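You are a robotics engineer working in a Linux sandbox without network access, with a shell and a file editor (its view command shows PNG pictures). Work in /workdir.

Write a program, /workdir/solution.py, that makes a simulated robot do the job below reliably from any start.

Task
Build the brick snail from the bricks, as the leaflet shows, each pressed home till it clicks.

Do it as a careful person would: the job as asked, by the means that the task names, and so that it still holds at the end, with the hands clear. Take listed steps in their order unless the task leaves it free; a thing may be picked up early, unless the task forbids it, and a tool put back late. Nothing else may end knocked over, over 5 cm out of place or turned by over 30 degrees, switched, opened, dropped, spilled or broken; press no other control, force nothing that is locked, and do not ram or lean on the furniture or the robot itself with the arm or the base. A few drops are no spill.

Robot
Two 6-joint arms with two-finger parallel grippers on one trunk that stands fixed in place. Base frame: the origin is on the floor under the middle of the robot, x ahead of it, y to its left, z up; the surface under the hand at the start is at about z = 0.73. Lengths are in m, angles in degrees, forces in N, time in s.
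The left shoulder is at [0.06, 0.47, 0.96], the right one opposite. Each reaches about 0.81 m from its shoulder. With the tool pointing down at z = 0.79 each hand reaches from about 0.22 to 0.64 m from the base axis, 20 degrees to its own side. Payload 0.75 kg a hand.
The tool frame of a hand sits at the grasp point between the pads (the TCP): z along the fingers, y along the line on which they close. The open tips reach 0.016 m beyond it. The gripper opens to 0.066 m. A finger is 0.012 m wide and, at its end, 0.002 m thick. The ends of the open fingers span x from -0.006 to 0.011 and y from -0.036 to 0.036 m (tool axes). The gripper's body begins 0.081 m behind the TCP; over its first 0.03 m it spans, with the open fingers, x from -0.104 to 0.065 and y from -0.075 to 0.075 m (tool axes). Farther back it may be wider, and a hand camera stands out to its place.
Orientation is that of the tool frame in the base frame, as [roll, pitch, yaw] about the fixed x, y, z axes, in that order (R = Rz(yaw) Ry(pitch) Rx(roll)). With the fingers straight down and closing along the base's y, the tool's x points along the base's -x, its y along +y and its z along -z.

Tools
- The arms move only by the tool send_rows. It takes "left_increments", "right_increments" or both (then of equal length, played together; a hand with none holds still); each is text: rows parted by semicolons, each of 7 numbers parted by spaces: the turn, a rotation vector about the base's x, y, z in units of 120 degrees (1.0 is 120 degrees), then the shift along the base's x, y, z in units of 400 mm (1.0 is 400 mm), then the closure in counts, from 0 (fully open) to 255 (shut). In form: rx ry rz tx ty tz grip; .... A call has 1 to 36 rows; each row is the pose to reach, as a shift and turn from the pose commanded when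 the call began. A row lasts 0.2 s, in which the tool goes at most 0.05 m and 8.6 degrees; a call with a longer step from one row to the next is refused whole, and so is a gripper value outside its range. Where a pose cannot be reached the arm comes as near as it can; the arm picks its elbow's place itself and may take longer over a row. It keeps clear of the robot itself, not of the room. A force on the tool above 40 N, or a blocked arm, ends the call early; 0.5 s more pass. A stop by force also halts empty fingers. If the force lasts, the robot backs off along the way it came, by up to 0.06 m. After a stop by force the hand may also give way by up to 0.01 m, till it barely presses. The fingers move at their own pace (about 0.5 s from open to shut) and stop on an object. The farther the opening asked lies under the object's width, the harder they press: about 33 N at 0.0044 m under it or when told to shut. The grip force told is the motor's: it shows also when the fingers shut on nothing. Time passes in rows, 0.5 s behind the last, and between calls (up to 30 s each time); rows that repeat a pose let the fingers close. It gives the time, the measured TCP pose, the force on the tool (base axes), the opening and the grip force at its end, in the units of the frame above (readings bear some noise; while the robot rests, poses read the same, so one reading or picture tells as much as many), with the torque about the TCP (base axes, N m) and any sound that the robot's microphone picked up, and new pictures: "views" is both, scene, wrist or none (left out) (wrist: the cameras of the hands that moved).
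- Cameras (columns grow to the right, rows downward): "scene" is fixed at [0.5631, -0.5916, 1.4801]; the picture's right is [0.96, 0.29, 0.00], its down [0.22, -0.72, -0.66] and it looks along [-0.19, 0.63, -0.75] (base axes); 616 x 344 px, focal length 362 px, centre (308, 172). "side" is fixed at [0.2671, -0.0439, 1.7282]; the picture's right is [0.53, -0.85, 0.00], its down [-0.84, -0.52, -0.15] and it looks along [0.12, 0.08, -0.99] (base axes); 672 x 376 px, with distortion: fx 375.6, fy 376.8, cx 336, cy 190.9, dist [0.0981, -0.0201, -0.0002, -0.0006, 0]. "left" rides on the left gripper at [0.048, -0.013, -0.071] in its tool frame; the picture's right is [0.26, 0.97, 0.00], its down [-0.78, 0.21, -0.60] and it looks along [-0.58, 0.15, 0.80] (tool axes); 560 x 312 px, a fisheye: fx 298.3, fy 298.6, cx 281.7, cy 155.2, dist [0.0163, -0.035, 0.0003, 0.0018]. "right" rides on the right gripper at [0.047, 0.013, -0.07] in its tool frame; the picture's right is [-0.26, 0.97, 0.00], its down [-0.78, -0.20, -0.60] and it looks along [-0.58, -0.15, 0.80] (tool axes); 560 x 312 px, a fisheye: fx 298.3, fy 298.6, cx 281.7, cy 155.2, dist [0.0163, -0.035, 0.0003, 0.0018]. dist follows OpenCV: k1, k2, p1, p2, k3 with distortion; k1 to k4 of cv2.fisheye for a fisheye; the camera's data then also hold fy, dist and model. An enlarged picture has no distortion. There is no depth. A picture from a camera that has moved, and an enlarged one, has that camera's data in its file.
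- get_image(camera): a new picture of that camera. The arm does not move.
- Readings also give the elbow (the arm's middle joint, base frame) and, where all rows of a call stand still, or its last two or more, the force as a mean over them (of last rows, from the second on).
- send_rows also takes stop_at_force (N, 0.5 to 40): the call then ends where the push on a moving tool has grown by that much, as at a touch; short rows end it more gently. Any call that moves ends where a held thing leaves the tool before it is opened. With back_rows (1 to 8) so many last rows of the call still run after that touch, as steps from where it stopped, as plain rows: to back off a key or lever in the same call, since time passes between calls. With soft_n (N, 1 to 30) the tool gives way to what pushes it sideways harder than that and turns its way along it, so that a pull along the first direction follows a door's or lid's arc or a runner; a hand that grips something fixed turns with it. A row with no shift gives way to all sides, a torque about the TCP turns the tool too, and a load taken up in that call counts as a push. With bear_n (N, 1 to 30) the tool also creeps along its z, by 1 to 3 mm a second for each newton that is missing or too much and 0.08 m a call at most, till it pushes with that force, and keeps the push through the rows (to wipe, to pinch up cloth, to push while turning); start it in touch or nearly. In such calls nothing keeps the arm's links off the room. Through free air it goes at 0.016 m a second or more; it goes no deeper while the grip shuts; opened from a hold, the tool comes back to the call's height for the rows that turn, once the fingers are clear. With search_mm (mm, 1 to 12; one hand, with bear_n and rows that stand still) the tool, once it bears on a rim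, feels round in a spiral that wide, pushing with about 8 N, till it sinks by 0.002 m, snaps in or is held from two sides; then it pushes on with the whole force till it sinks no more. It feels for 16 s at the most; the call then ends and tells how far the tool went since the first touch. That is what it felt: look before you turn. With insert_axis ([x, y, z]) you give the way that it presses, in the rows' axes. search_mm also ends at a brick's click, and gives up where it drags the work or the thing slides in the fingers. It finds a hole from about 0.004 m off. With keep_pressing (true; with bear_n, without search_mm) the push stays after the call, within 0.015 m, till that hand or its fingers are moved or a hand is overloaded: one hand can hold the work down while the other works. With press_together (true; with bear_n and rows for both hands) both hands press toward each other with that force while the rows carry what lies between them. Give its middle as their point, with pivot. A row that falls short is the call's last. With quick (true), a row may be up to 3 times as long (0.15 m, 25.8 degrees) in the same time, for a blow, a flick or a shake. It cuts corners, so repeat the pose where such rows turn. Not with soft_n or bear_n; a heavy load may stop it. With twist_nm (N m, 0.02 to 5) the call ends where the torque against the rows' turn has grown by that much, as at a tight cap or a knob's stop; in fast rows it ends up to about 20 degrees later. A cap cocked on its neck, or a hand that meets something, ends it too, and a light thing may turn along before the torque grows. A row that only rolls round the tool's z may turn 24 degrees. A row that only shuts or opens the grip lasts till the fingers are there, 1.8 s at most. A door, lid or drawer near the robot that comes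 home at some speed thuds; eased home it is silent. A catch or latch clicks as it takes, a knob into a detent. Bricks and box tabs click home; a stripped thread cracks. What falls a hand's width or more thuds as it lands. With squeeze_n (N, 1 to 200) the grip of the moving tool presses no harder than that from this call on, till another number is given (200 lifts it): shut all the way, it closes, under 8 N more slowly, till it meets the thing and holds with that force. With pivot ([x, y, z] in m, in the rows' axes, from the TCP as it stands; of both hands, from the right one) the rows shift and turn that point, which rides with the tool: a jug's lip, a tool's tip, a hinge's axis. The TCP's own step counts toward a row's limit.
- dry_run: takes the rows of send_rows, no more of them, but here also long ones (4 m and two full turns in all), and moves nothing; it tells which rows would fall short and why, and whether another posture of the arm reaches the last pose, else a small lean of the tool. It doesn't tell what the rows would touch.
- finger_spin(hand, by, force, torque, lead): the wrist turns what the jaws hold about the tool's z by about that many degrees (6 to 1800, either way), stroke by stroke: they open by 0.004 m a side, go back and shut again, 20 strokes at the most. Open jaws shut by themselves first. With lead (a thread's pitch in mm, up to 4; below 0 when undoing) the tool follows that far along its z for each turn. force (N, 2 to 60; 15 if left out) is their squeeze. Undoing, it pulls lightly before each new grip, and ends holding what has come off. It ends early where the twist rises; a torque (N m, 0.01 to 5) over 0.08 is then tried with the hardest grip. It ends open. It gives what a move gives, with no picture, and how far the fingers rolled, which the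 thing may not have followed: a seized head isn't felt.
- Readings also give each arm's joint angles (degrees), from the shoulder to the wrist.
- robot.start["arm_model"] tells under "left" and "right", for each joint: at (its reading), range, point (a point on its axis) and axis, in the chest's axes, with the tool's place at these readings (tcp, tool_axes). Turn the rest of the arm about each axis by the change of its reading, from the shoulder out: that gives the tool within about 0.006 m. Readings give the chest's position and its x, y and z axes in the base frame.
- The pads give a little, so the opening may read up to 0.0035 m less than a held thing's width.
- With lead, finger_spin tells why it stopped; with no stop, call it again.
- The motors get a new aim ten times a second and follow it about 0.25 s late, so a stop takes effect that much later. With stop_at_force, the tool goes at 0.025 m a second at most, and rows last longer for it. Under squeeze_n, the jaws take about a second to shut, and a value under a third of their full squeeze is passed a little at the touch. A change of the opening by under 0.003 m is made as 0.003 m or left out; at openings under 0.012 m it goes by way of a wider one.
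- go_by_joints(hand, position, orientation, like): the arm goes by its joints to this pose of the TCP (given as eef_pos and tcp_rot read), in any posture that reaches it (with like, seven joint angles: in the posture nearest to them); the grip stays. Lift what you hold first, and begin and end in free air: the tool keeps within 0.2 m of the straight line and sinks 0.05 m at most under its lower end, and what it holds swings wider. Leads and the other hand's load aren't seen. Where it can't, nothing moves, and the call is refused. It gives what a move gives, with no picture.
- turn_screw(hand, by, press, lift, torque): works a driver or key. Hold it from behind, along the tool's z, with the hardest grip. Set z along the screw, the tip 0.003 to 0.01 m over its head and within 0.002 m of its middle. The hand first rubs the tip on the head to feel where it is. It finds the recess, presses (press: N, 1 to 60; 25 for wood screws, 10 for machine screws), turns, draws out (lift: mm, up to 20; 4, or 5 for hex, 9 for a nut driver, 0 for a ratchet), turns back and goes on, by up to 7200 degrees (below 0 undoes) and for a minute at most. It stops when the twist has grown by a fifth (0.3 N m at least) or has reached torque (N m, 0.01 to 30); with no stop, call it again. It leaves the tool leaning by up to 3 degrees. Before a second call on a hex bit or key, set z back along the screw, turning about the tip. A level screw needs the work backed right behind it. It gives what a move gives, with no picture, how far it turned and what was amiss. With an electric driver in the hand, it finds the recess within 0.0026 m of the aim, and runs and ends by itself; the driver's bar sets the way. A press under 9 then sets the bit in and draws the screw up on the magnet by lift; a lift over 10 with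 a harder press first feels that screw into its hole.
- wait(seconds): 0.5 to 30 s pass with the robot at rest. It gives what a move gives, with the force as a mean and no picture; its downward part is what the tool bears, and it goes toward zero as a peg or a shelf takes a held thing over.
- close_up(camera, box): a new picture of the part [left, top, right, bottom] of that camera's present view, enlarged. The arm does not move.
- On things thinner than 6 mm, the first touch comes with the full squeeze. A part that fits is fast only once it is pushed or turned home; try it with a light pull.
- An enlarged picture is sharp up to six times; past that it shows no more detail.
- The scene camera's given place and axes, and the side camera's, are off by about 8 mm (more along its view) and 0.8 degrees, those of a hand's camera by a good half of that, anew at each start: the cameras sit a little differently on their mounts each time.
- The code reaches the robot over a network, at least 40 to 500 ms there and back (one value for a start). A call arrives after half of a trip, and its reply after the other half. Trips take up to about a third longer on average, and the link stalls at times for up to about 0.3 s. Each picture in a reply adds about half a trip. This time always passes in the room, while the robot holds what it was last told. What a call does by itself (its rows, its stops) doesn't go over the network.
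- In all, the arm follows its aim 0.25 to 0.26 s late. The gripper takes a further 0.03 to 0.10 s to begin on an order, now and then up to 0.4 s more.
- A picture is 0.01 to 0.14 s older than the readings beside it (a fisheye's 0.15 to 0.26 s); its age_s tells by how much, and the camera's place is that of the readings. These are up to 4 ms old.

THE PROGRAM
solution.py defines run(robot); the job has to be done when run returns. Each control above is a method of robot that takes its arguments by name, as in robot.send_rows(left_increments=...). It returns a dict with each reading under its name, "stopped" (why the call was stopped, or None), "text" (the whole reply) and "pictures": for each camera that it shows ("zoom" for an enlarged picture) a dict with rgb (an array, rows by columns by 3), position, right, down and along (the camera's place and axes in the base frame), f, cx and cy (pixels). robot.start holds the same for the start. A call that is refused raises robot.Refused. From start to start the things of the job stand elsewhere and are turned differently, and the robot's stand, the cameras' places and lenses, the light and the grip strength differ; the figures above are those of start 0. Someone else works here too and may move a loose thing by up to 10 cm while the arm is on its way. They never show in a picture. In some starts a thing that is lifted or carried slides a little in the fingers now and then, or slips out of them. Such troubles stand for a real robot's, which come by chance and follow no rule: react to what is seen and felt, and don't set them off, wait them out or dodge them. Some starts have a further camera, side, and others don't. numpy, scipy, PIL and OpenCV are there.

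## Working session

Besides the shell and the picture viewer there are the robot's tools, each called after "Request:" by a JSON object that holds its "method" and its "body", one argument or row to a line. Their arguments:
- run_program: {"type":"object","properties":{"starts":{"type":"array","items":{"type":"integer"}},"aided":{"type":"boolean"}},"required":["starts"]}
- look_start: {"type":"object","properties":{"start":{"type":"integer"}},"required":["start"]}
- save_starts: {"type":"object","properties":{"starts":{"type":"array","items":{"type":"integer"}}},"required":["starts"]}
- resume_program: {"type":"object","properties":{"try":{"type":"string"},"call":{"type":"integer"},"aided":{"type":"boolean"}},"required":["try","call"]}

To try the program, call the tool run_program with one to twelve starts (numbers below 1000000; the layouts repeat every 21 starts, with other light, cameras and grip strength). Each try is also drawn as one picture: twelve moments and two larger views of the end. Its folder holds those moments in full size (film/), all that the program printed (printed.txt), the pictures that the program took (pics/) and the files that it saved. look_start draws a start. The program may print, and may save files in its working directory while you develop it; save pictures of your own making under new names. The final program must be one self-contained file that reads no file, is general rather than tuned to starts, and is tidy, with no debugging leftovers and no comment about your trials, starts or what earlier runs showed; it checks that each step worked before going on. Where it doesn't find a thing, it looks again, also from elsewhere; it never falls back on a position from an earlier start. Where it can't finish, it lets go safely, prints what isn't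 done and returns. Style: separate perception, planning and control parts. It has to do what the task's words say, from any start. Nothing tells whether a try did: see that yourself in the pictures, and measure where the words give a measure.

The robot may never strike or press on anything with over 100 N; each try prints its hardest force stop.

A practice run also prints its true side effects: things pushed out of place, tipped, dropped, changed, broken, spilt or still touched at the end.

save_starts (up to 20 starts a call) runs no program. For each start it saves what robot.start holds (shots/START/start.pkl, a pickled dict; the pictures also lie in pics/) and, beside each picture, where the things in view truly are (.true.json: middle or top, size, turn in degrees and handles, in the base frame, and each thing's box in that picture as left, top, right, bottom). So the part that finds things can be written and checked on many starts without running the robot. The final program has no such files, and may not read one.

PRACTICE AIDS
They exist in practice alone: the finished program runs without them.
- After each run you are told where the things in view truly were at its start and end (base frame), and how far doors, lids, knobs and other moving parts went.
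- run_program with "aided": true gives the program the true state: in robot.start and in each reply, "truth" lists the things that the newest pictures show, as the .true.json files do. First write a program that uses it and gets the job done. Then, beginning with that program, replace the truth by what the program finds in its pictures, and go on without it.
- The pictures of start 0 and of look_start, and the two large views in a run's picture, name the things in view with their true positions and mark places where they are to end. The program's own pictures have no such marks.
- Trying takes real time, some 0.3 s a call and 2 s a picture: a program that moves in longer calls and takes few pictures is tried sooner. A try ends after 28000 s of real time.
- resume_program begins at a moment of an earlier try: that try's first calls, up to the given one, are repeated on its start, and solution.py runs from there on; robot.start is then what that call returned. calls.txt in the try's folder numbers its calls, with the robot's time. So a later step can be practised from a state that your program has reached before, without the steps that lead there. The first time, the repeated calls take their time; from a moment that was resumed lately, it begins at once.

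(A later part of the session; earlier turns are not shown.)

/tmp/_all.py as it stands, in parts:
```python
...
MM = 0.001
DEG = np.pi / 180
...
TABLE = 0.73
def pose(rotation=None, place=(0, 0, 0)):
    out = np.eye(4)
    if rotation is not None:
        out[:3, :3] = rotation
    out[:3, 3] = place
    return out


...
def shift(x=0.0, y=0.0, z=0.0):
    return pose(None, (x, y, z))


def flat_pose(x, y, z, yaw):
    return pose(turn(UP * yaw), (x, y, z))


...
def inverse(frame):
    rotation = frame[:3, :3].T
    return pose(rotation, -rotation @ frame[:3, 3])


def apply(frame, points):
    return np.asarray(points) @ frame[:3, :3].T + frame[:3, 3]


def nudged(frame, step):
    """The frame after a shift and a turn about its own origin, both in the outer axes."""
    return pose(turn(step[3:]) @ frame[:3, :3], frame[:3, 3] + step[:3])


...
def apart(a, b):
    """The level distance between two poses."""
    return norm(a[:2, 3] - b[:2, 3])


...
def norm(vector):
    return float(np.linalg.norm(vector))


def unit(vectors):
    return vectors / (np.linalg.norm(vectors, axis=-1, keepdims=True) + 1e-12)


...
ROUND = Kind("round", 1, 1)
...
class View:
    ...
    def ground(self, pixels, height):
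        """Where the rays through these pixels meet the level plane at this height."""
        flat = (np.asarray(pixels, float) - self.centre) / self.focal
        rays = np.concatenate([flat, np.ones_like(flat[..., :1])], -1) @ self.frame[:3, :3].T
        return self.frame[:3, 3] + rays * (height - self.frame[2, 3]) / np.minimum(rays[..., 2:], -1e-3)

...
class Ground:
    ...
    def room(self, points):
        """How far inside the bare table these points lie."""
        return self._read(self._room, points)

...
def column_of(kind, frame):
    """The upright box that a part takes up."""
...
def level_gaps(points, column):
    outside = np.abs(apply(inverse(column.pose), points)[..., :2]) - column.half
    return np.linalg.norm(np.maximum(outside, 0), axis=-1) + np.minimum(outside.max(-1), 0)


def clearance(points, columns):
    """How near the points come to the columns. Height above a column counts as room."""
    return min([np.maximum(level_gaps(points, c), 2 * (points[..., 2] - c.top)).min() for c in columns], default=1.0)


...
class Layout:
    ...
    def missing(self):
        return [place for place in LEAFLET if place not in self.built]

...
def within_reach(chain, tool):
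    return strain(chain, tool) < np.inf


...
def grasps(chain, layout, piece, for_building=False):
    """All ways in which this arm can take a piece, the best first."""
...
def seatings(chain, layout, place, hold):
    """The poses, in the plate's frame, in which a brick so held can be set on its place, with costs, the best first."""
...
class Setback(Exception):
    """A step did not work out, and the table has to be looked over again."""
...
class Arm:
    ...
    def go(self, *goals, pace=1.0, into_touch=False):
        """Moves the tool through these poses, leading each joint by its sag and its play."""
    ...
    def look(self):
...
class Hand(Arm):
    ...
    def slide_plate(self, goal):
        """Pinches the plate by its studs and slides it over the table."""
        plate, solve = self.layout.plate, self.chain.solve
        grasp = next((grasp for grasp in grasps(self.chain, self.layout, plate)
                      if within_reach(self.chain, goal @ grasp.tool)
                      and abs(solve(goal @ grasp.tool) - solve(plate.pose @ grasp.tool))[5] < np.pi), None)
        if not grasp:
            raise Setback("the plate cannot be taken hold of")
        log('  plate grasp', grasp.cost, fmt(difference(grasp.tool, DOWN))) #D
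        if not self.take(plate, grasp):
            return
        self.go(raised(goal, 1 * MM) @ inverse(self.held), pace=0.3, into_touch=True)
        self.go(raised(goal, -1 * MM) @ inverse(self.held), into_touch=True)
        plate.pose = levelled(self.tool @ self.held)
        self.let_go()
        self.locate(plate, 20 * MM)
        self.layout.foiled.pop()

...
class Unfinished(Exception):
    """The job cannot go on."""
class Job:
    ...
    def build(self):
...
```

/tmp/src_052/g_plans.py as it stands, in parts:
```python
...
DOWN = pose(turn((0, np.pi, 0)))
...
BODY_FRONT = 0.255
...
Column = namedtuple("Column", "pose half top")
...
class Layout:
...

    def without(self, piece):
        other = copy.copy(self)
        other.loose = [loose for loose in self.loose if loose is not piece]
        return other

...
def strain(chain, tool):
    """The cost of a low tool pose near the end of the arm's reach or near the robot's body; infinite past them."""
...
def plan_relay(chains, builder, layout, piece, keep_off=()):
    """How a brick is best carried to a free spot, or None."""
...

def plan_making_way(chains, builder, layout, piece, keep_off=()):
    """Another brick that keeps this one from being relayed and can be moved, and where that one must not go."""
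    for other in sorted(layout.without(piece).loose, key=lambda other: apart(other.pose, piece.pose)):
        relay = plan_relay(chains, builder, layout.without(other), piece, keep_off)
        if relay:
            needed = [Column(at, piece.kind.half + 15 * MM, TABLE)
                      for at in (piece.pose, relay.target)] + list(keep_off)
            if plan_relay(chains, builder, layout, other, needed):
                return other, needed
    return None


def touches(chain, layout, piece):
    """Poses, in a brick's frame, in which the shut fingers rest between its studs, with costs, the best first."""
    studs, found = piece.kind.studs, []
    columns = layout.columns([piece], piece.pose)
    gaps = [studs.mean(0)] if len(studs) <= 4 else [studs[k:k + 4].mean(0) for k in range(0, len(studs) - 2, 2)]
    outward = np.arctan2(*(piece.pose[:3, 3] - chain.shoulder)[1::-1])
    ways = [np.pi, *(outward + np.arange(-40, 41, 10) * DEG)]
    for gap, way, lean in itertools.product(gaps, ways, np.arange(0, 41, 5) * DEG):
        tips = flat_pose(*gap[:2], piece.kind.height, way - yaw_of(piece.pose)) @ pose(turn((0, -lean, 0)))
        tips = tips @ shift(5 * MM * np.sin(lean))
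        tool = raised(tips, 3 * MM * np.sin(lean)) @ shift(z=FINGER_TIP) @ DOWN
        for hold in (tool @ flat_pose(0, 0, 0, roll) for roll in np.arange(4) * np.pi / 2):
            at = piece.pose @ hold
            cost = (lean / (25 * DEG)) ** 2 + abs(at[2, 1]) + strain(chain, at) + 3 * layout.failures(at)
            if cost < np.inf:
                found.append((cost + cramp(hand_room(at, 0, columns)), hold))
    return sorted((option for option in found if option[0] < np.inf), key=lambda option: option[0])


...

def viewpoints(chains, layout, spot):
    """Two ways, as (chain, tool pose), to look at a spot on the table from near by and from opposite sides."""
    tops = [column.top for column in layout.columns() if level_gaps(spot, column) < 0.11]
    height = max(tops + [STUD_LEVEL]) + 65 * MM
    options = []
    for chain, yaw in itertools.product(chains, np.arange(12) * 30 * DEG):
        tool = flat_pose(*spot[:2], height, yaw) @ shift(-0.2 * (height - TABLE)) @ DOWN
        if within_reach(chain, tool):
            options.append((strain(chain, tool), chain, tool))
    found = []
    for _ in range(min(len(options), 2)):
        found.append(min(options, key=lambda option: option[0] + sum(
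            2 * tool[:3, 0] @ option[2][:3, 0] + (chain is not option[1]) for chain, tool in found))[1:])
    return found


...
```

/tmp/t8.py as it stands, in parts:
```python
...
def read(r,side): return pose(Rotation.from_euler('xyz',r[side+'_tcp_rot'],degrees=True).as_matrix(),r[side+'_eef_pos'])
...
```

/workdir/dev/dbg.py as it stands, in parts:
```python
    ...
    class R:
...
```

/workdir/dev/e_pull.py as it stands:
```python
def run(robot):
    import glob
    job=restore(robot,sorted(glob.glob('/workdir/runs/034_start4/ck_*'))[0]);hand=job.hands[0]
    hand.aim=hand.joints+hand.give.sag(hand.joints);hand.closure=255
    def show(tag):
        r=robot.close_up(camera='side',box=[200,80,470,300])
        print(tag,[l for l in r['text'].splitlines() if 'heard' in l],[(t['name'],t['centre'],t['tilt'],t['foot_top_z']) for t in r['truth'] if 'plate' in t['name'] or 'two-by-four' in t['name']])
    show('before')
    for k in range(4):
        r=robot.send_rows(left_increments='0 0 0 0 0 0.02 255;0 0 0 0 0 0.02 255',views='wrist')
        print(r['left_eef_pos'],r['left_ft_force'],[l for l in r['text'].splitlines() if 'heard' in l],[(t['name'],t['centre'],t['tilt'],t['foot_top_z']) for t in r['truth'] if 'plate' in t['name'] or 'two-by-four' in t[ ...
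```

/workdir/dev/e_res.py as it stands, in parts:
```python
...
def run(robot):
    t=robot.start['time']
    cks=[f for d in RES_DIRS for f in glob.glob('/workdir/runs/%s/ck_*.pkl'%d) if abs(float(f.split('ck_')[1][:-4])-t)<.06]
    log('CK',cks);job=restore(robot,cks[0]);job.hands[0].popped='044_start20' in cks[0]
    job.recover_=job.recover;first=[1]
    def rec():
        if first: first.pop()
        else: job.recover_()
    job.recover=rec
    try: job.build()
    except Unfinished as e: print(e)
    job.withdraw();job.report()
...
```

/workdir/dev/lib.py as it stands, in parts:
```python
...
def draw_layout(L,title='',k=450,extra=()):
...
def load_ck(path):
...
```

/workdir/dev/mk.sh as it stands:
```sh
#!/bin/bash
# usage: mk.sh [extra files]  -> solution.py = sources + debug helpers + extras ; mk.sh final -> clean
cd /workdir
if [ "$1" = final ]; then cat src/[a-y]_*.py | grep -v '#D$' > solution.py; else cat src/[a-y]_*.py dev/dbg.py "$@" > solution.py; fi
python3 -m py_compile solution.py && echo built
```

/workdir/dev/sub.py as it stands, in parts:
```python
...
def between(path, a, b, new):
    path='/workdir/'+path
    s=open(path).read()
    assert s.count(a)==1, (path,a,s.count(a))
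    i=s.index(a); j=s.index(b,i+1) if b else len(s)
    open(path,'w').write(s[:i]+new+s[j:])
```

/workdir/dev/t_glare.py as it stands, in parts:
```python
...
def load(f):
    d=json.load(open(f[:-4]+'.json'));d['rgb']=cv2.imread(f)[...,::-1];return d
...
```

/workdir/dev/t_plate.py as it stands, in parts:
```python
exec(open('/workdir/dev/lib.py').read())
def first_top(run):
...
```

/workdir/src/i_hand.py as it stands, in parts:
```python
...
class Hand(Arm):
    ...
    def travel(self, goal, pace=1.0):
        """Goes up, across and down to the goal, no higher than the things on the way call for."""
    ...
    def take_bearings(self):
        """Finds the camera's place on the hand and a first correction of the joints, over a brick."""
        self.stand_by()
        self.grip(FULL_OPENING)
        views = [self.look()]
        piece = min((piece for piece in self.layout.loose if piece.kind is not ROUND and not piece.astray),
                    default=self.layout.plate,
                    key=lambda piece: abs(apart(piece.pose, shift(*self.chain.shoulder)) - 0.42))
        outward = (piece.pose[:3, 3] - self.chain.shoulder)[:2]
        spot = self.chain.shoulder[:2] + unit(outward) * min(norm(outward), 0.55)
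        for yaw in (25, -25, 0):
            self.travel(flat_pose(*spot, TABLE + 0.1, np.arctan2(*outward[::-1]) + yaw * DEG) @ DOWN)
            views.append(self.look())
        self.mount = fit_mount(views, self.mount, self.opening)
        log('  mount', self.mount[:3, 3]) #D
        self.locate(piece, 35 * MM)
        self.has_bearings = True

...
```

```bash
cd /workdir && cat > dev/mc.py <<'EOF'
exec(open('/workdir/dev/lib.py').read())
def checkpoint(j): pass
def draw_plan(j): pass
CK={0:'033_start0',1:'039_start211',2:'039_start212',3:'038_start108',4:'034_start4',5:'049_start215',6:'052_start300',7:'052_start301',8:'052_start302',9:'052_start303',10:'052_start304',11:'052_start305',12:'052_start306',13:'052_start307',14:'052_start308',15:'052_start309',16:'038_start16',17:'052_start311',18:'044_start18',19:'038_start124',20:'044_start20'}
class Stub:
    popped=False;sounds='click';load=None;side='x'
    def __init__(s,job,chain): s.job,s.chain,s.layout=job,chain,job.layout
    def someone(s,piece):
        j=s.job;j.steps+=1
        if j.steps!=j.when: return
        L=s.layout;R=j.rng
        piece=L.plate if R.random()<.75 else piece
        for _ in range(200):
            a=R.uniform(0,2*np.pi);d=R.uniform(.06,.1)
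            new=nudged(piece.pose,np.r_[d*np.cos(a),d*np.sin(a),0,0,0,R.uniform(-20,20)*DEG])
            pts=apply(new,piece.kind.point[~piece.kind.on_rim][::3])*(1,1,0)
            cols=[column_of(p.kind,p.pose) for p in L.loose+[L.plate] if p is not piece]+L.ground.blocks
            own=column_of(piece.kind,new)
            if clearance(pts,cols)>4*MM and all(level_gaps(p.pose[:3,3],own)>0 for p in L.loose+[L.plate] if p is not piece) and L.ground.room(pts).min()>-.02 and pts[:,0].min()>.24:
                piece.pose=new;j.out.append('<moved %s>'%piece.kind.form);raise Setback('moved')
    def pick_up(s,piece,grasp):
        s.someone(piece)
        s.load,s.held,s.rest,s.opening=piece,inverse(grasp.tool),grasp.rest,grasp.opening-16*MM
        s.layout.loose.remove(piece);return True
    def put_down(s,target):
        s.job.out.append('r'+'LR'[s.job.chains.index(s.chain)])
        s.load.pose=nudged(target,np.r_[s.job.rng.normal(0,2*MM,2),0,0,0,0]);s.layout.loose.append(s.load);s.load=None
    def slide_plate(s,goal):
        plate,solve=s.layout.plate,s.chain.solve
        s.someone(plate)
        grasp=next((g for g in grasps(s.chain,s.layout,plate) if within_reach(s.chain,goal@g.tool) and abs(solve(goal@g.tool)-solve(plate.pose@g.tool))[5]<np.pi),None)
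        if not grasp: raise Setback('the plate cannot be taken hold of')
        s.job.out.append('P'+'LR'[s.job.chains.index(s.chain)]+('(%d)'%len(s.layout.built) if s.layout.built else ''));plate.pose=nudged(goal,np.r_[s.job.rng.normal(0,2*MM,2),0,0,0,0])
    def drag(s,piece,touch,move): s.job.out.append('drag');piece.pose=shift(*move)@piece.pose
    def set_brick(s,place):
        if not seatings(s.chain,s.layout,place,inverse(s.held)): raise Setback('cannot be set as held')
        s.job.out.append('.')
    def let_go(s): s.load=None
class Sim(Job):
    def __init__(s,seed):
        s.rng=np.random.default_rng(seed);k=seed%21
        s.chains,_,s.layout=load_ck(sorted(glob.glob('/workdir/runs/%s/ck_*'%CK[k]))[0])
        for c in s.chains: c.bias=s.rng.normal(0,1*DEG,6)
        s.hands=[Stub(s,c) for c in s.chains];s.builder=s.fresh=None;s.clicked,s.home=set(),set()
        s.steps=0;s.when=s.rng.choice([1,1,2,2,3,4,5,6,8,10,12]);s.out=[];s.n=0
    def use(s,chain): return s.hands[s.chains.index(chain)]
    def look_over(s): pass
    def recover(s):
        s.n+=1
        if s.n>5: raise Unfinished('stuck')
    def make_fast(s,p): s.fresh=None
def log(*a):
    if a[0]=='SETBACK' and str(a[1])!='moved': J.out.append('[%s]'%a[1]+a[2])
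    if a[0]=='WAY': J.out.append('WAY')
    if a[0]=='SITE': J.out.append('S'+'LR'[int(a[1][1]<0)])
import builtins
def print(*a,**k): pass
seeds=map(int,sys.argv[1].split(',')) if ',' in sys.argv[1] else range(int(sys.argv[1]),int(sys.argv[2]))
for seed in seeds:
    t0=time.time();J=Sim(seed);ok='ok  '
    try: J.build()
    except Unfinished:
        ok='FAIL';L=J.layout;cv2.imwrite('/tmp/mc_%d.png'%seed,draw_layout(L,'%d %s builder %s'%(seed,L.missing()[0],J.builder and J.builder.shoulder[1]),600))
    builtins.print(ok,seed,seed%21,' '.join(J.out),'%.0fs'%(time.time()-t0),flush=True)
EOF
cp -r src /tmp/src_pre_B; export OMP_NUM_THREADS=1 OPENBLAS_NUM_THREADS=1; (timeout 550 python3 dev/mc.py 0 60 > /tmp/mc_a.txt 2>&1 & timeout 550 python3 dev/mc.py 60 120 > /tmp/mc_b.txt 2>&1; wait); cat /tmp/mc_a.txt /tmp/mc_b.txt | cut -c1-220
```

```text
ok   0 0 SR rR SR PR <moved plate> SR PR . rL . . rL . . rL . drag . . rL . . rL . rL . rL . rL . 15s
ok   1 1 SR rR SR rR SR PR . drag rR . rR <moved slope> . rL . . rL . . . . rR . drag rL . . rL . rL . 10s
ok   2 2 SR rR SR PR . rL . . . <moved plate> . rL . . . . rL . rL . . rR . rL . 14s
ok   3 3 SL PL . <moved brick> . rR . . rR . . rR . . . rR . rR . . . . 12s
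ok   4 4 SL rL . rR . rR . . rR . <moved brick> . rR . rR . . rR . rL . rR . rL . rR . 23s
ok   5 5 SR rL SR <moved plate> rR . rL . . rL . . rL . . . . rL . rL . rL . . rL . 22s
ok   6 6 SR PR . rL . <moved plate> . rR . . rL . . . . rR . rL . rL . . rL . 18s
ok   7 7 SL rL SL PL . WAY rL rR <moved plate> SL PL(1) . rL . . rR . rL . rR . . . rR . . . . rL . 27s
ok   8 8 SR <moved plate> . . . rL . . rR . . . . rR . rR . rL . . rL . 13s
ok   9 9 SL PL . rR . . <moved plate> rR . rR . . rR . . . rR . rR . . . . 6s
ok   10 10 SR . rR . . rR . . <moved plate> SL PL(5) rR . rR . . . rR . rR . . . . 7s
ok   11 11 SL PL . <moved brick> rR . rR . . rR . . rR . . . rR . rR . . . . 8s
ok   12 12 SL . rR . <moved plate> rR . . rR . . rR . rL . . rR . rR . . . . 22s
ok   13 13 SR . . . rL . . rL . . <moved plate> . . . rL . rL . rL . rL . 16s
ok   14 14 SL <moved plate> . rR . rR . . rR . . rR . . rL . rR . rR . rR . rL . rL . 23s
ok   15 15 SL PL . . rR . . rR . . <moved brick> rR . rL . . rR . rR . . . . 13s
ok   16 16 SR rR SR <moved plate> SR PR . rL . . rL . . rL . . . . rR . . . rL . rL . 7s
ok   17 17 SR PR . rL . rL <moved plate> SR rR SR PR(2) . rL . . rL . . . . rL . rL . . . rL . 15s
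ok   18 18 SR rR SR PR . rL . <moved plate> SR PR(2) . rL . . rL . . . . rL . rL . rL . rL . rL . 13s
ok   19 19 SR PR rL . rL . . rR <moved plate> SR PR(3) . . . . rR . . rL . rL . rL . rL . rL . 22s
ok   20 20 SR PR . rL . . <moved plate> SR PR(3) rL . . rL . . . . rL . rL . rL . rL . rL . 26s
ok   21 0 SR rR SR PR . WAY <moved plate> SR PR(1) rL . . rL . . rL . drag rR . . rL . . rL . rL . rL . rL . 18s
ok   22 1 SR rR SR <moved slope> SR PR . drag rR . rR . rL . . rL . . . drag rR . rR . drag rL . . rL . rL . 12s
ok   23 2 SR rR SR PR . <moved plate> SR PR(1) rL . . . . rL . . . . rL . rL . . rR . rL . 10s
ok   24 3 SL PL <moved plate> SL rL SL PL . . rR . . rR . . rR . . . rR . rR . . . . 14s
ok   25 4 SL rL <moved plate> SL . rR . rR . . rR . . rR . rR . . rR . rL . rL . rR . rR . 18s
ok   26 5 SR rL SR PR rR . rL . . rL . . rL . . . . rL . rL . rL . . rL . 11s
ok   27 6 SR PR . <moved plate> rL . . rL . . rL . rR . . rR . rL . rL . rL . . rL . 16s
ok   28 7 SL rL SL PL . WAY rL rR <moved plate> SL PL(1) . rL . . rR . rL . rR . . . rR . . . . rL . 24s
ok   29 8 SR . . . rL . . rR <moved plate> SR PR(5) . . . . rR . rR . rL . . rL . 16s
ok   30 9 SL PL . rR . . rR . <moved brick> rR . . rR . . . rR . rR . . . . 6s
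ok   31 10 SR <moved plate> . rL . . rL . . rR . . . . rL . rL . rL . rL . rL . 11s
ok   32 11 SL PL . rR <moved plate> SL PL(1) . rR . . rR . . rR . . . rR . rR . . . . 8s
ok   33 12 SL <moved plate> . rR . rR . . rR . . rR . rL . . rR . rR . . . . 16s
ok   34 13 SR . . <moved plate> SR PR(2) . rL . . rL . . . . . rL . rL . rL . rL . 18s
ok   35 14 SL . rR . rR . . rR <moved plate> . . rR . . rL . rR . rR . rR . rL . rL . 20s
ok   60 18 SR rR SR PR <moved plate> SR PR . rL . . rL . . rL . . . . rL . rL . rL . rL . rL . 11s
ok   61 19 SR PR rL . rL . . rR . . . . <moved plate> rR . . rL . rL . rL . rL . rL . 23s
ok   62 20 SR PR . rL <moved plate> . . rL . . rL . . . . rL . drag . rL . rL . rL . 18s
ok   63 0 SR rR SR <moved plate> SR PR . rL . . rL . . rL . drag rR . . rL . . rL . rL . rL . rL . 16s
ok   64 1 SR rR SR rR SR PR . drag rR . rR . rL <moved plate> SR PR(3) . . rL . . . . rR . drag rL . . rL . rL . 11s
ok   65 2 SR rR SR PR . rL <moved brick> . . . . rL . . . . rL . rL . . rR . rL . 11s
ok   66 3 SL PL . . rR . . rR . . <moved plate> SL PL(6) rR . . . rR . rR . . . rL . 23s
ok   67 4 SL rL . rR . rR . . <moved plate> rR . . rR . rR . . rR . rL . rR . rR . rR . 22s
ok   68 5 SR <moved plate> rR . rL . . rL . . rL . . . . rL . rL . rL . . rL . 19s
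ok   69 6 SR <moved plate> . rL . . rR . . rL . rR . . . rR . rL . rL . . rL . 19s
ok   70 7 SL rL SL PL . WAY rL <moved plate> SL PL(1) rR . rL . . rR . rL . rR . . . rR . . . . rL . 29s
ok   71 8 SR . <moved plate> . rR . rL . . rR . . . . rR . rL . rL . . rL . 15s
ok   72 9 SL <moved plate> SL PL . rR . . rR . rR . . rR . . . rR . rR . . . . 4s
ok   73 10 SR . rR . <moved slope> . rR . . rR . . . . rL . rL . rL . rL . rL . 13s
ok   74 11 SL PL <moved brick> . rR . rR . . rR . . rR . . . rR . rR . . . . 7s
ok   75 12 SL . rR . <moved slope> rR . . rR . . rR . rL . . rR . rR . . . . 16s
ok   76 13 SR <moved plate> SR . . . rL . . rL . . . . . rL . rR . rL . rL . 20s
ok   77 14 SL . rR . rR . . rR . . rR . <moved plate> . rL . rR . rR . rR . rL . rL . 11s
ok   78 15 SL PL . . rR . . rR . . rL . <moved plate> rL . . rR . rR . . . . 15s
ok   79 16 SR rR SR PR . rL . . rL . . rL . <moved brick> . . . rR . . . rL . rL . 8s
ok   80 17 SR PR <moved plate> SR PR . rL . rL . rL . . rL . . . . rL . rL . . rL . rL . 15s
ok   81 18 SR <moved brick> SR rR SR PR . rL . . rL . . rL . . . . rL . rL . rL . rL . rL . 10s
ok   82 19 SR PR rL . rL . . rL <moved plate> . . . . rR . . rL . rL . rL . rL . rL . 20s
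ok   83 20 SR PR . rL . . rL . <moved brick> . rL . . . . rL . rR . rL . rL . rL . 20s
ok   84 0 SR <moved plate> SR rR SR PR . rL . . rL . . rL . drag rR . . rL . . rL . rL . rL . rL . 16s
ok   85 1 SR rR SR rR SR PR . drag rR . rR . rL . . <moved plate> rL . . . . rR . drag rL . . rL . rL . 8s
ok   86 2 SR rR SR <moved plate> SR PR . rL . . . . rL . . . . rL . rL . . rR . rL . 8s
ok   87 3 SL PL . . <moved plate> SL PL(2) rR . . rR . . rR . . . rR . rR . . . . 12s
ok   88 4 SL rL <moved plate> . rR . rR . . rR . . rR . rR . . rR . rL . rR . rR . rR . 25s
ok   89 5 SR rL SR <moved plate> rR . rL . . rL . . rL . . . . rL . rL . rL . . rL . 11s
ok   90 6 SR PR . <moved plate> SR drag SR rL SR PR(1) WAY rR rL . rR . . . rL . . . . . rL . rL . . rL . 20s
ok   91 7 SL rL SL PL . WAY rL rR <moved plate> SL PL(1) . rL . . rR . rL . rR . . . rR . . . . rL . 25s
ok   92 8 SR . rR . rR . rL . <moved plate> . rR . . . . rR . drag . rL . . rL . 15s
ok   93 9 SL PL <moved plate> SL PL . rR . . rR . rR . . rR . . . rR . rR . . . . 4s
ok   94 10 SR . rR <moved plate> SR rR SR PR(1) . . . . rR . . . . rL . rL . rL . rL . rL . 12s
ok   95 11 SL PL . rR . rR . . rR . . rR <moved brick> . . . rR . rR . . . . 8s
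```

```bash
cd /workdir && python3 - <<'EOF'
from dev.sub import *
between('src/g_plans.py','def plan_making_way(','def touches(','''def hindrances(chains, builder, layout, piece, keep_off):
    """Groups of bricks that may keep this one from being relayed: each by itself, then as few as will do together."""
    others = sorted(layout.without(piece).loose, key=lambda other: apart(other.pose, piece.pose))
    yield from ([other] for other in others)
    group = [other for other in others if plan_relay(chains, builder, layout, other)]
    for other in group[::-1]:
        fewer = [brick for brick in group if brick is not other]
        if plan_relay(chains, builder, layout.without(*fewer), piece, keep_off):
            group = fewer
    yield group


def plan_making_way(chains, builder, layout, piece, keep_off=()):
    """Another brick that keeps this one from being relayed and can be moved, and where that one must not go."""
    for group in hindrances(chains, builder, layout, piece, keep_off):
        relay = plan_relay(chains, builder, layout.without(*group), piece, keep_off)
        if relay:
            needed = [Column(at, piece.kind.half + 15 * MM, TABLE)
                      for at in (piece.pose, relay.target)] + list(keep_off)
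            for other in group:
                if plan_relay(chains, builder, layout, other, needed):
                    return other, needed
    return None


''')
sub('src/g_plans.py','''    def without(self, piece):
        other = copy.copy(self)
        other.loose = [loose for loose in self.loose if loose is not piece]''','''    def without(self, *pieces):
        other = copy.copy(self)
        other.loose = [piece for piece in self.loose if piece not in pieces]''')
EOF
grep -n "class Piece" -A30 src/*.py | head -50
cat > dev/t_dead2.py <<'EOF'
exec(open('/workdir/dev/mc.py').read().split('seeds=')[0])
J=Sim(0);J.chains,J.builder,J.layout=load_ck('/workdir/runs/052_start310/ck_1756.1.pkl');J.hands=[Stub(J,c) for c in J.chains];J.when=-1
t0=time.time()
try: J.build()
except Unfinished: builtins.print('FAIL')
builtins.print(' '.join(J.out),time.time()-t0)
EOF
python3 dev/t_dead2.py
```

```text
src/b_shapes.py:155:class Piece:
src/b_shapes.py-156-    colour: str
src/b_shapes.py-157-    kind: Kind
src/b_shapes.py-158-    pose: np.ndarray
src/b_shapes.py-159-
src/b_shapes.py-160-    def matches(self, other):
src/b_shapes.py-161-        return self.colour == other.colour and self.kind is other.kind
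src/b_shapes.py-162-
src/b_shapes.py-163-    @property
src/b_shapes.py-164-    def astray(self):
src/b_shapes.py-165-        """Whether it lies in any other way than upright on the table."""
src/b_shapes.py-166-        return not np.allclose(self.pose[2], (0, 0, 1, TABLE), atol=1e-4)
src/b_shapes.py-167-
src/b_shapes.py-168-    @property
src/b_shapes.py-169-    def on_the_table(self):
src/b_shapes.py-170-        return np.allclose(self.pose, self.kind.settled(self.pose), atol=1e-5)
src/b_shapes.py-171-
src/b_shapes.py-172-    def __str__(self):
src/b_shapes.py-173-        size = "" if self.kind in (ROUND, PLATE) else f"2x{self.kind.columns} "
src/b_shapes.py-174-        return f"{self.colour} {size}{self.kind.form}"
src/b_shapes.py-175-
src/b_shapes.py-176-
src/b_shapes.py-177-def seat(colour, kind, layer, column, row=2.5, yaw=0.0):
src/b_shapes.py-178-    """A brick's place in the plate's frame; `column` is the first one that it covers."""
src/b_shapes.py-179-    x, y = (column + (kind.columns - 1) / 2 - 5.5) * PITCH, (row - 2.5) * PITCH
src/b_shapes.py-180-    return Piece(colour, kind, flat_pose(x, y, PLATE_HEIGHT + layer * BRICK_HEIGHT, yaw))
src/b_shapes.py-181-
src/b_shapes.py-182-
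src/b_shapes.py-183-# The leaflet's steps 2 to 7, one to a line. Step 1 is the bare plate.
src/b_shapes.py-184-LEAFLET = [
src/b_shapes.py-185-    seat("yellow", FOUR, 0, 7), seat("yellow", FOUR, 0, 3), seat("yellow", SLOPE, 0, 1, yaw=np.pi),
WAY rR WAY rR rL . . rL . . rL . . . . rR . . . rL . rL . 37.58708739280701
```

```bash
cd /workdir && sed -n 153,155p src/b_shapes.py; W=190 dev/lg.sh 052_start305 | grep -n "=====\|SETBACK\|SET \|RELAY\|DRAG\|PICK\|STOP\|HANGS\|TOP\|MEND\|TEXT\|SITE\|BEYOND\|SEEK\|WAY\|mount" | head -30; cat runs/052_start305/printed.txt; cat src/h_arm.py
```

```text
@dataclass(eq=False)
class Piece:
15:===== yellow 2x4 brick
16:SITE [0.06 0.47 0.96] [ -45.0 30.0 0.0 | 0.0 0.0 0.0]
21: mount [ 0.046 -0.013 -0.071]
41:PICK yellow 2x4 brick [0.289 0.109] 0.31 0.0476
81: SET yellow 2x4 brick attempts 2 heard: click
86:===== yellow 2x4 brick
90: TEXT right hand out of reach, approached as far as the arm can: row 4 (row 4: the arm would meet the robot's body; short by 0.001 m and 7.0 degrees)
91: STOPPED None [-0.2, -2.4, 1.2] [ 0.252 -0.131 -0.866 -0.216 0.283 42.879] [ 0. -1.108 -0.473 0. -0.624 0. ]
92:SETBACK the right arm was stopped: it cannot reach that far 
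105:===== yellow 2x4 brick
108: TEXT right hand out of reach, approached as far as the arm can: row 4 (row 4: the arm would meet the robot's body; short by 0.001 m and 6.0 degrees)
109: STOPPED None [0.0, -0.7, 0.3] [ 0.2 -0.081 -0.927 0.045 0.35 40.266] [ 0. -1.147 -0.356 0. -0.162 0. ]
110:SETBACK the right arm was stopped: it cannot reach that far 
122:===== yellow 2x4 brick
125: TEXT right hand out of reach, approached as far as the arm can: row 4 (row 4: the arm would meet the robot's body; short by 0.001 m and 8.0 degrees)
126: STOPPED None [-0.7, 0.7, -0.2] [ 0.024 -0.234 -1.029 0.103 0.58 43.1 ] [ 0. -1.179 -0.298 0. 0.027 0. ]
127:SETBACK the right arm was stopped: it cannot reach that far 
139:===== yellow 2x4 brick
144: mount [ 0.041 0.016 -0.074]
147:RELAY yellow 2x4 brick [ 0.425 -0.19 0.73 ] [0. 0. 1.] right 0.19 0.0476 lean [-0. 0.]
169:PICK yellow 2x4 brick [ 0.318 -0.033] 0.43 0.0476
223: SET yellow 2x4 brick attempts 4 heard: click
228:===== yellow 2x2 slope
230:RELAY yellow 2x2 slope [ 0.531 -0.2 0.73 ] [0. 0. 1.] right 0.13 0.0476 lean [-0. 0.]
253:PICK yellow 2x2 slope [ 0.299 -0.034] 0.50 0.0476
301: SET yellow 2x2 slope attempts 3 heard: click
306:===== red 2x3 brick
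307:PICK red 2x3 brick [0.309 0.327] 0.27 0.0476
337: SET red 2x3 brick attempts 2 heard: click
342:===== white 2x3 brick
Setback with the yellow 2x4 brick: the right arm was stopped: it cannot reach that far.
Setback with the yellow 2x4 brick: the right arm was stopped: it cannot reach that far.
Setback with the yellow 2x4 brick: the right arm was stopped: it cannot reach that far.
The snail is built; every brick clicked and was seen in its place.


# ======================================================================================
# Control: one arm, its gripper and its camera.
# ======================================================================================

STIFFNESS = np.array([43.0, 265.0, 190.0, 10.0, 37.0, 10.4])
BIAS_SPREAD = np.array([1.5, 1.5, 1.5, 2.5, 2.5, 2.5]) * DEG
HAND_VIEW = [80, 0, 480, 222]


class Setback(Exception):
    """A step did not work out, and the table has to be looked over again."""


class Give:
    """How far soft joints trail their aims: by their sag, by the play that friction leaves, and by a local trim."""

    def __init__(self, chain):
        self.chain, self.trim = chain, np.zeros(6)
        self.terms = np.tile([0.0, 1.0], (6, 1))
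        self.doubt = np.tile(np.diag([0.25 * DEG, 0.5]) ** 2, (6, 1, 1))

    def _usual(self, q):
        reach = norm((self.chain.links(q)[1] - self.chain.shoulder)[:2])
        return DEG * np.array([[0, -0.05 - 2.75 * reach, -0.31, 0, 0, 0],
                               [0.12, 0.15 + 1.4 * reach, 0.12 + 0.7 * reach, 0.1, 0.16, 0.1]])

    def sag(self, q):
        return self._usual(q)[0] + self.terms[:, 0] + self.trim

    def play(self, q):
        return self._usual(q)[1] * np.clip(self.terms[:, 1], 0.4, 2.2)

    def learn(self, aim, q, travel):
        """Takes in where the joints came to rest after they have moved by `travel` through free air."""
        if self.chain.stretch(self.chain.forward(q)) > SEAT_REACH:
            return
        sag, play = self._usual(q)
        for k in np.flatnonzero((np.abs(travel) > 0.5 * DEG) & (np.abs(travel) < 15 * DEG)):
            row, doubt = np.array([1, np.sign(travel[k]) * play[k]]), self.doubt[k]
            gain = doubt @ row / (row @ doubt @ row + (0.25 * DEG) ** 2)
            self.terms[k] += gain * np.clip(aim[k] - q[k] - sag[k] - row @ self.terms[k], -0.8 * DEG, 0.8 * DEG)
            self.doubt[k] = doubt - np.outer(gain, row @ doubt) + np.diag([0.02 * DEG, 0.02]) ** 2

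    def correct(self, shortfall, gain):
        trim = self.trim + gain * shortfall
        self.trim = trim * min(1, 0.7 * DEG / (np.abs(trim).max() + 1e-9))


class Arm:
    """`tool` is where the hand truly is, as far as known: the reading, corrected by the chain's bias.

    `aim` is what the soft joints were last told. Rows only add to it, so after a stop it is merely a guess.
    """

    def __init__(self, robot, side):
        self.robot, self.side = robot, side
        start = robot.start
        chest = pose(np.array(start["chest axes"]).T, start["chest position"])
        self.chain = Chain(start["arm_model"][side], chest)
        self.doubt = np.diag(BIAS_SPREAD ** 2)
        self.give = Give(self.chain)
        self.closure, self.sounds, self.popped = 0, "", False
        self._note(start)
        self.aim, self.aim_is_guess = self.joints + self.give.sag(self.joints), True
        self.looked_from, self.came_from = self.joints, self.chain.forward(self.joints)
        self.mount = inverse(self.chain.forward(self.joints)) @ View(start["pictures"][side]).frame

    def _note(self, reply):
        self.reply = reply #D
        axes = Rotation.from_euler("xyz", reply[self.side + "_tcp_rot"], degrees=True).as_matrix()
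        self.joints = self.chain.solve(pose(axes, reply[self.side + "_eef_pos"]))
        self.opening = reply[self.side + "_gripper_width"]
        self.squeeze = reply[self.side + "_grip_force"]
        self.force = reply.get(self.side + "_mean force", reply[self.side + "_ft_force"])
        self.moment = reply[self.side + "_moment"]

    def _call(self, control, **arguments):
        """Uses one of the robot's controls and notes what was heard meanwhile."""
        try:
            reply = control(**arguments)
        except self.robot.Refused as refusal:
            raise Setback(f"a call was refused: {refusal}") from None
        lines = reply.get("text", "").splitlines()
        heard = "".join(line for line in lines if line.startswith("heard"))
        self.sounds, self.popped = self.sounds + heard, self.popped or "pop" in heard
        [log('      SOUND', line) for line in lines if line.startswith("heard")] #D
        return reply

    @property
    def tool(self):
        return self.chain.forward(self.joints + self.chain.bias)

    def _joints_for(self, frame):
        return self.chain.solve(frame, self.joints + self.chain.bias) - self.chain.bias

    def _send(self, aims):
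        """Plays joint aims as rows and rests on the last. Returns why the call was stopped, if it was."""
        rows = []
        for aim in aims:
            rows += self.chain.steps(rows[-1] if rows else self.aim, aim)
        rows += rows[-1:] * 2
        while rows:
            part, rows = rows[:36], rows[36:]
            steps = [difference(self.chain.forward(q), self.chain.forward(self.aim)) for q in part]
            numbers = [" ".join(f"{v:.6f}" for v in np.r_[s[3:] / (120 * DEG), s[:3] / 0.4]) for s in steps]
            text = ";".join(f"{row} {self.closure}" for row in numbers)
            reply = self._call(self.robot.send_rows, **{self.side + "_increments": text}, views="none")
            self._note(reply)
            self.aim = part[-1]
            [log('      TEXT', line) for line in reply['text'].splitlines() if ':' not in line[:24] and not line.startswith('heard') and 'joints allow' not in line] #D
            if reply["stopped"] or "out of reach" in reply["text"]:
                log('      STOPPED', reply["stopped"], self.force, (self.aim - self.joints) / DEG, (self._felt_aim() - self.joints) / DEG) #D
                self.aim, self.aim_is_guess = self._felt_aim(), True
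                return reply["stopped"] or "it cannot reach that far"
        return None

    def _felt_aim(self):
        """The aim that the joints are pulled toward, reckoned from the force that the stiff ones read."""
        stretch = -np.r_[self.force, self.moment] @ self.chain.jacobian(self.joints) / STIFFNESS
        return self.joints + self.give.sag(self.joints) + stretch * (0, 1, 1, 0, 1, 0)

    def _confirm_aim(self):
        """Tells the robot the aim outright. The tool has to be in free air."""
        frame, like = self.chain.forward(self.aim), np.zeros(7)
        like[self.chain.used] = self.aim / DEG
        angles = Rotation.from_matrix(frame[:3, :3]).as_euler("xyz", degrees=True)
        with suppress(Setback):
            self._note(self._call(self.robot.go_by_joints, hand=self.side, position=frame[:3, 3].tolist(),
                                  orientation=angles.tolist(), like=like.tolist()))
            self.aim_is_guess = False
        log('      confirm', self.aim_is_guess, (self.aim - self.joints) / DEG) #D

    def _line(self, start, end, pace):
        """Joint aims that take the TCP along a straight line, easing in and out."""
        a, b = self.chain.forward(start), self.chain.forward(end)
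        effort = max(norm(b[:3, 3] - a[:3, 3]) / 0.045, np.abs(end - start).max() / (12 * DEG),
                     norm(difference(b, a)[3:]) / (8 * DEG), 1e-6)
        count = int(np.ceil(1.3 * effort / pace))
        shares = np.arange(1, count + 1) / count
        aims = []
        for share in 0.5 * (shares + 0.5 - 0.5 * np.cos(np.pi * shares)):
            q = start + share * (end - start)
            aims.append(self.chain.solve(pose(self.chain.forward(q)[:3, :3], (a + share * (b - a))[:3, 3]), q))
        return aims

    def go(self, *goals, pace=1.0, into_touch=False):
        """Moves the tool through these poses, leading each joint by its sag and its play."""
        if apart(goals[-1], self.tool) > 0.05:
            self.give.trim = np.zeros(6)
        self.came_from = self.tool
        aims, last, at = [], self.aim, self.joints
        for goal in goals:
            q = self._joints_for(goal)
            lead = np.where(np.abs(q - at) > 0.3 * self.give.play(q), np.sign(q - at), 0)
            taut = at + self.give.sag(at) + lead * self.give.play(at)
            aims += self._line(last, taut, 1.0)
            aims += self._line(taut, q + self.give.sag(q) + lead * self.give.play(q), pace)
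            last, at, travel = aims[-1], q, q - at
        stopped = self._send(aims)
        if stopped:
            raise Setback(f"the {self.side} arm was stopped: {stopped}")
        if self.aim_is_guess:
            if not into_touch and norm(self.chain.jacobian(at)[:3] @ travel) > 20 * MM:
                self._confirm_aim()
        elif not into_touch and norm(self.chain.jacobian(at)[:3] @ travel) < 45 * MM:
            self.give.learn(self.aim, self.joints, travel)
        log('      go', fmt(difference(self.tool, goals[-1])), 't %.0f' % self.reply['time'], 'w', self.opening, self.force, 'sync', (self._felt_aim() - self.aim)[[1, 2, 4]] / DEG) #D

    def settle(self, goal, tolerance):
        """Brings the tool to a pose in free air. If the joints fall short, it comes again from a run-up."""
        self.go(goal, pace=0.6)
        for tries in range(4):
            if self.miss(goal) < tolerance:
                return
            if tries:
                self.give.correct(self._joints_for(goal) - self.joints, 0.6)
            self.go(self.run_up(goal, unit(self.chain.shoulder - goal[:3, 3])), pace=0.6)
            self.go(goal, pace=0.4)

    def dip(self, goal, height):
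        """Comes straight down to a pose from this height above it. Returns whether it got there."""
        for _ in range(4):
            self.settle(raised(goal, height), 1.8 * MM)
            self.go(goal, pace=0.4, into_touch=True)
            miss = difference(goal, self.tool)
            if abs(miss[2]) < 2.2 * MM and norm(miss[:2]) < 3.5 * MM:
                return True
            if abs(miss[2]) < 5 * MM:
                self.give.correct(self._joints_for(raised(self.tool, miss[2])) - self.joints, 0.6)
        return False

    def miss(self, goal):
        return norm(difference(goal, self.tool)[:3])

    def run_up(self, frame, away):
        """A pose a little above `frame` and toward `away`, from which every joint has to move to reach it."""
        q = self.chain.solve(frame)
        outward = unit((frame[:3, 3] - self.chain.shoulder) * (1, 1, 0))
        back = self.chain.solve(shift(*np.copysign(5 * MM, outward @ away) * outward + 7 * MM * UP) @ frame)
        sides = np.where(away @ self.chain.jacobian(q)[:3] < 0, -1, 1)
        return self.chain.forward(back + np.array([0.3 * sides[0], 0, 0, 0.45 * sides[3], 0, 0.5]) * DEG)

    def swoop(self, over, goal, touch, gain):
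        """Goes from a run-up to `over` and straight down toward `goal`; learns from where it lands.

        The tool is expected to be held up at the pose `touch` or under it.
        """
        middle, end = self._joints_for(over), self._joints_for(goal)
        lead = np.sign(middle - self.joints)
        lead[[1, 4]] = np.sign(end - middle)[[1, 4]]
        path = np.r_[np.linspace(self.joints, middle, 4), np.linspace(middle, end, 4)[1:]]
        if self._send(path + self.give.sag(end) + lead * self.give.play(end)):
            raise Setback("the arm was stopped on its way down")
        wanted = raised(touch, min(self.tool[2, 3] - touch[2, 3], 0))
        self.give.correct(self._joints_for(wanted) - self.joints, gain)

    def push(self, force, way=-UP):
        """Leans on what the tool touches, by loading each joint's spring in proportion."""
        torque = force * way @ self.chain.jacobian(self.joints + self.chain.bias)[:3]
        lead = self.give.play(self.joints) * np.clip(torque / 0.3, -1, 1)
        goal = self.joints + self.give.sag(self.joints) + torque / STIFFNESS + lead
        count = 2 + int(np.abs(goal - self.aim).max() / (0.6 * DEG))
        self._send(np.linspace(self.aim, goal, count)[1:])
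        log('      push', force, self.force, 'sync', (self._felt_aim() - self.aim)[[1, 2, 4]] / DEG, 'xyz', self.tool[:3, 3] / MM, 'w', self.opening) #D

    def hold_still(self):
        self._send([self.aim])

    def grip(self, opening):
        self.closure = int(np.clip(round(255 * (1 - opening / FULL_OPENING)), 0, 255))
        self.hold_still()

    def look(self):
        view = View(self._call(self.robot.close_up, camera=self.side, box=HAND_VIEW)["pictures"]["zoom"])
        view.frame = self.tool @ self.mount
        block_fingers(view, self.mount, self.opening)
        moved = min(norm(self.joints - self.looked_from), 1)
        self.doubt = self.doubt + np.eye(6) * ((0.03 * DEG) ** 2 + (0.6 * DEG) ** 2 * moved)
        self.looked_from = self.joints
        return view

    def _sensitivity(self, place):
        """How a thing that is seen at this place moves with the bias of each joint."""
        jacobian = self.chain.jacobian(self.joints + self.chain.bias)
        jacobian[:3] += np.cross(jacobian[3:].T, place - self.tool[:3, 3]).T
        return jacobian

    def measure(self, view, bodies, guess, unsure, slack, screens=()):
        """Fits a group that is near `guess`, with the covariance `unsure`, both in the base frame."""
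        jacobian = self._sensitivity(guess[:3, 3])
        axes = np.kron(np.eye(2), view.frame[:3, :3])
        stiffness = axes.T @ np.linalg.inv(jacobian @ self.doubt @ jacobian.T + unsure) @ axes
        seen = inverse(view.frame) @ guess
        return refine(view, bodies, seen, slack, (seen, stiffness), screens)

    def learn(self, view, fit, known, unsure):
        """Corrects the bias by a fit of something whose pose is `known` with the covariance `unsure`."""
        seen = view.frame @ fit.pose
        jacobian = self._sensitivity(seen[:3, 3])
        axes = np.kron(np.eye(2), view.frame[:3, :3])
        blur = axes @ np.linalg.inv(fit.information + np.eye(6)) @ axes.T
        blur += covariance(0.2 * MM, 0.2 * MM, 0.1 * DEG, 0.1 * DEG)
        gain = self.doubt @ jacobian.T @ np.linalg.inv(jacobian @ self.doubt @ jacobian.T + unsure + blur)
        self.chain.bias = self.chain.bias + gain @ difference(known, seen)
        self.doubt = self.doubt - gain @ jacobian @ self.doubt
        view.frame = self.tool @ self.mount
```

```bash
cd /workdir && python3 - <<'EOF'
from dev.sub import *
sub('src/i_hand.py','''        piece = min((piece for piece in self.layout.loose if piece.kind is not ROUND and not piece.astray),
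                    default=self.layout.plate,
                    key=lambda piece: abs(apart(piece.pose, shift(*self.chain.shoulder)) - 0.42))
        outward = (piece.pose[:3, 3] - self.chain.shoulder)[:2]
        spot = self.chain.shoulder[:2] + unit(outward) * min(norm(outward), 0.55)
        for yaw in (25, -25, 0):
            self.travel(flat_pose(*spot, TABLE + 0.1, np.arctan2(*outward[::-1]) + yaw * DEG) @ DOWN)
            views.append(self.look())
''','''        piece, tools = plan_bearings(self.chain, self.layout)
        for tool in tools:
            self.travel(tool)
            views.append(self.look())
''')
sub('src/g_plans.py','''def viewpoints(chains, layout, spot):''','''def plan_bearings(chain, layout):
    """A piece that lies well for this arm, clear of the robot's body, and three tool poses above it."""
    clear = BODY_FRONT + 75 * MM

    def awkwardness(piece):
        return abs(apart(piece.pose, shift(*chain.shoulder)) - 0.42) + 3 * max(clear - piece.pose[0, 3], 0)

    bricks = [piece for piece in layout.loose if piece.kind is not ROUND and not piece.astray]
    piece = min(bricks, key=awkwardness, default=layout.plate)
    outward = (piece.pose[:3, 3] - chain.shoulder)[:2]
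    x, y = chain.shoulder[:2] + unit(outward) * min(norm(outward), 0.55)
    return piece, [flat_pose(max(x, clear), y, TABLE + 0.1, np.arctan2(*outward[::-1]) + yaw * DEG) @ DOWN
                   for yaw in (25, -25, 0)]


def viewpoints(chains, layout, spot):''')
EOF
cat > dev/t_bear.py <<'EOF'
exec(open('/workdir/dev/mc.py').read().split('seeds=')[0])
for k in range(21):
    C,_,L=load_ck(sorted(glob.glob('/workdir/runs/%s/ck_*'%CK[k]))[0])
    o=[]
    for c in C:
        p,T=plan_bearings(c,L);o.append('%-18s %s d%.2f off%3.0f %s'%(p,p.pose[:2,3],apart(p.pose,shift(*c.shoulder)),1000*apart(p.pose,T[0]),np.round([strain(c,t) for t in T],1)))
    builtins.print(k,' | '.join(o))
EOF
python3 dev/t_bear.py
```

```text
0 yellow 2x2 brick   [0.401 0.248] d0.41 off  0 [0.1 0.1 0. ] | white 2x3 brick    [ 0.433 -0.325] d0.40 off  0 [0.1 0.1 0. ]
1 yellow 2x2 brick   [0.41  0.138] d0.48 off  0 [0.1 0.1 0. ] | blue 2x4 brick     [ 0.509 -0.403] d0.45 off  0 [0.1 0.1 0. ]
2 yellow 2x2 brick   [0.317 0.199] d0.37 off 13 [0.1 0.1 0. ] | blue 2x4 brick     [ 0.487 -0.411] d0.43 off  0 [0.1 0.1 0. ]
3 white 2x2 brick    [0.425 0.289] d0.41 off  0 [0.1 0.1 0. ] | blue 2x4 brick     [ 0.352 -0.167] d0.42 off  0 [0.1 0.1 0. ]
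4 yellow 2x2 brick   [0.397 0.237] d0.41 off  0 [0.1 0.1 0. ] | white 2x3 brick    [ 0.464 -0.401] d0.41 off  0 [0.1 0.1 0. ]
5 red 2x2 slope      [0.425 0.205] d0.45 off  0 [0.1 0.1 0. ] | yellow 2x2 slope   [ 0.42  -0.256] d0.42 off  0 [0.1 0.1 0. ]
6 yellow 2x3 brick   [0.416 0.296] d0.40 off  0 [0.1 0.1 0. ] | red 2x2 slope      [ 0.396 -0.218] d0.42 off  0 [0.1 0.1 0. ]
7 red 2x2 slope      [0.516 0.398] d0.46 off  0 [0.1 0.1 0. ] | yellow 2x2 slope   [ 0.32  -0.132] d0.43 off 10 [0.1 0.1 0. ]
8 red 2x3 brick      [0.401 0.112] d0.49 off  0 [0.1 0.1 0. ] | yellow 2x4 brick   [ 0.525 -0.308] d0.49 off  0 [0.1 0.1 0. ]
9 yellow 2x4 brick   [0.403 0.232] d0.42 off  0 [0.1 0.1 0. ] | blue 2x4 brick     [ 0.441 -0.315] d0.41 off  0 [0.1 0.1 0. ]
10 red 2x3 brick      [0.324 0.119] d0.44 off  6 [0.1 0.1 0. ] | blue 2x4 brick     [ 0.396 -0.232] d0.41 off  0 [0.1 0.1 0. ]
11 yellow 2x3 brick   [0.458 0.324] d0.42 off  0 [0.1 0.1 0. ] | yellow 2x4 brick   [ 0.425 -0.19 ] d0.46 off  0 [0.1 0.1 0. ]
12 yellow 2x3 brick   [0.508 0.267] d0.49 off  0 [0.1 0.1 0. ] | yellow 2x2 slope   [ 0.333 -0.126] d0.44 off  0 [0.1 0.1 0. ]
13 red 2x2 slope      [0.384 0.256] d0.39 off  0 [0.1 0.1 0. ] | blue 2x4 brick     [ 0.474 -0.304] d0.45 off  0 [0.1 0.1 0. ]
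14 red 2x3 brick      [0.385 0.275] d0.38 off  0 [0.1 0.1 0. ] | yellow 2x4 brick   [ 0.366 -0.231] d0.39 off  0 [0.1 0.1 0. ]
15 yellow 2x2 brick   [0.477 0.291] d0.45 off  0 [0.1 0.1 0. ] | red 2x2 slope      [ 0.385 -0.251] d0.39 off  0 [0.1 0.1 0. ]
16 yellow 2x2 brick   [0.327 0.181] d0.39 off  3 [0.1 0.1 0. ] | blue 2x4 brick     [ 0.508 -0.38 ] d0.46 off  0 [0.1 0.1 0. ]
17 yellow 2x4 brick   [0.378 0.244] d0.39 off  0 [0.1 0.1 0. ] | white 2x2 brick    [ 0.326 -0.162] d0.41 off  4 [0.1 0.1 0. ]
18 red 2x3 brick      [0.469 0.292] d0.45 off  0 [0.1 0.1 0. ] | yellow 2x4 brick   [ 0.399 -0.201] d0.43 off  0 [0.1 0.1 0. ]
19 yellow 2x4 brick   [0.385 0.12 ] d0.48 off  0 [0.1 0.1 0. ] | yellow 2x2 slope   [ 0.465 -0.234] d0.47 off  0 [0.1 0.1 0. ]
20 red 2x3 brick      [0.37  0.145] d0.45 off  0 [0.1 0.1 0. ] | blue 2x4 brick     [ 0.411 -0.332] d0.38 off  0 [0.1 0.1 0. ]
```

```bash
cd /workdir && python3 - <<'EOF'
from dev.sub import *
sub('dev/mc.py','if j.steps!=j.when: return','if j.steps not in j.when: return')
sub('dev/mc.py',"s.when=s.rng.choice([1,1,2,2,3,4,5,6,8,10,12])","s.when=set(s.rng.choice([1,1,2,2,3,4,5,6,8,10,12],3))")
sub('dev/mc.py',"if s.n>5:","if s.n>7:")
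sub('dev/t_dead2.py','J.when=-1','J.when=()')
EOF
export OMP_NUM_THREADS=1 OPENBLAS_NUM_THREADS=1; nohup nice -n 19 python3 dev/mc.py 200 400 > /tmp/mc_c.txt 2>&1 &
cd /workdir && dev/mk.sh && cp -r src /tmp/src_053
```

```text
built
```

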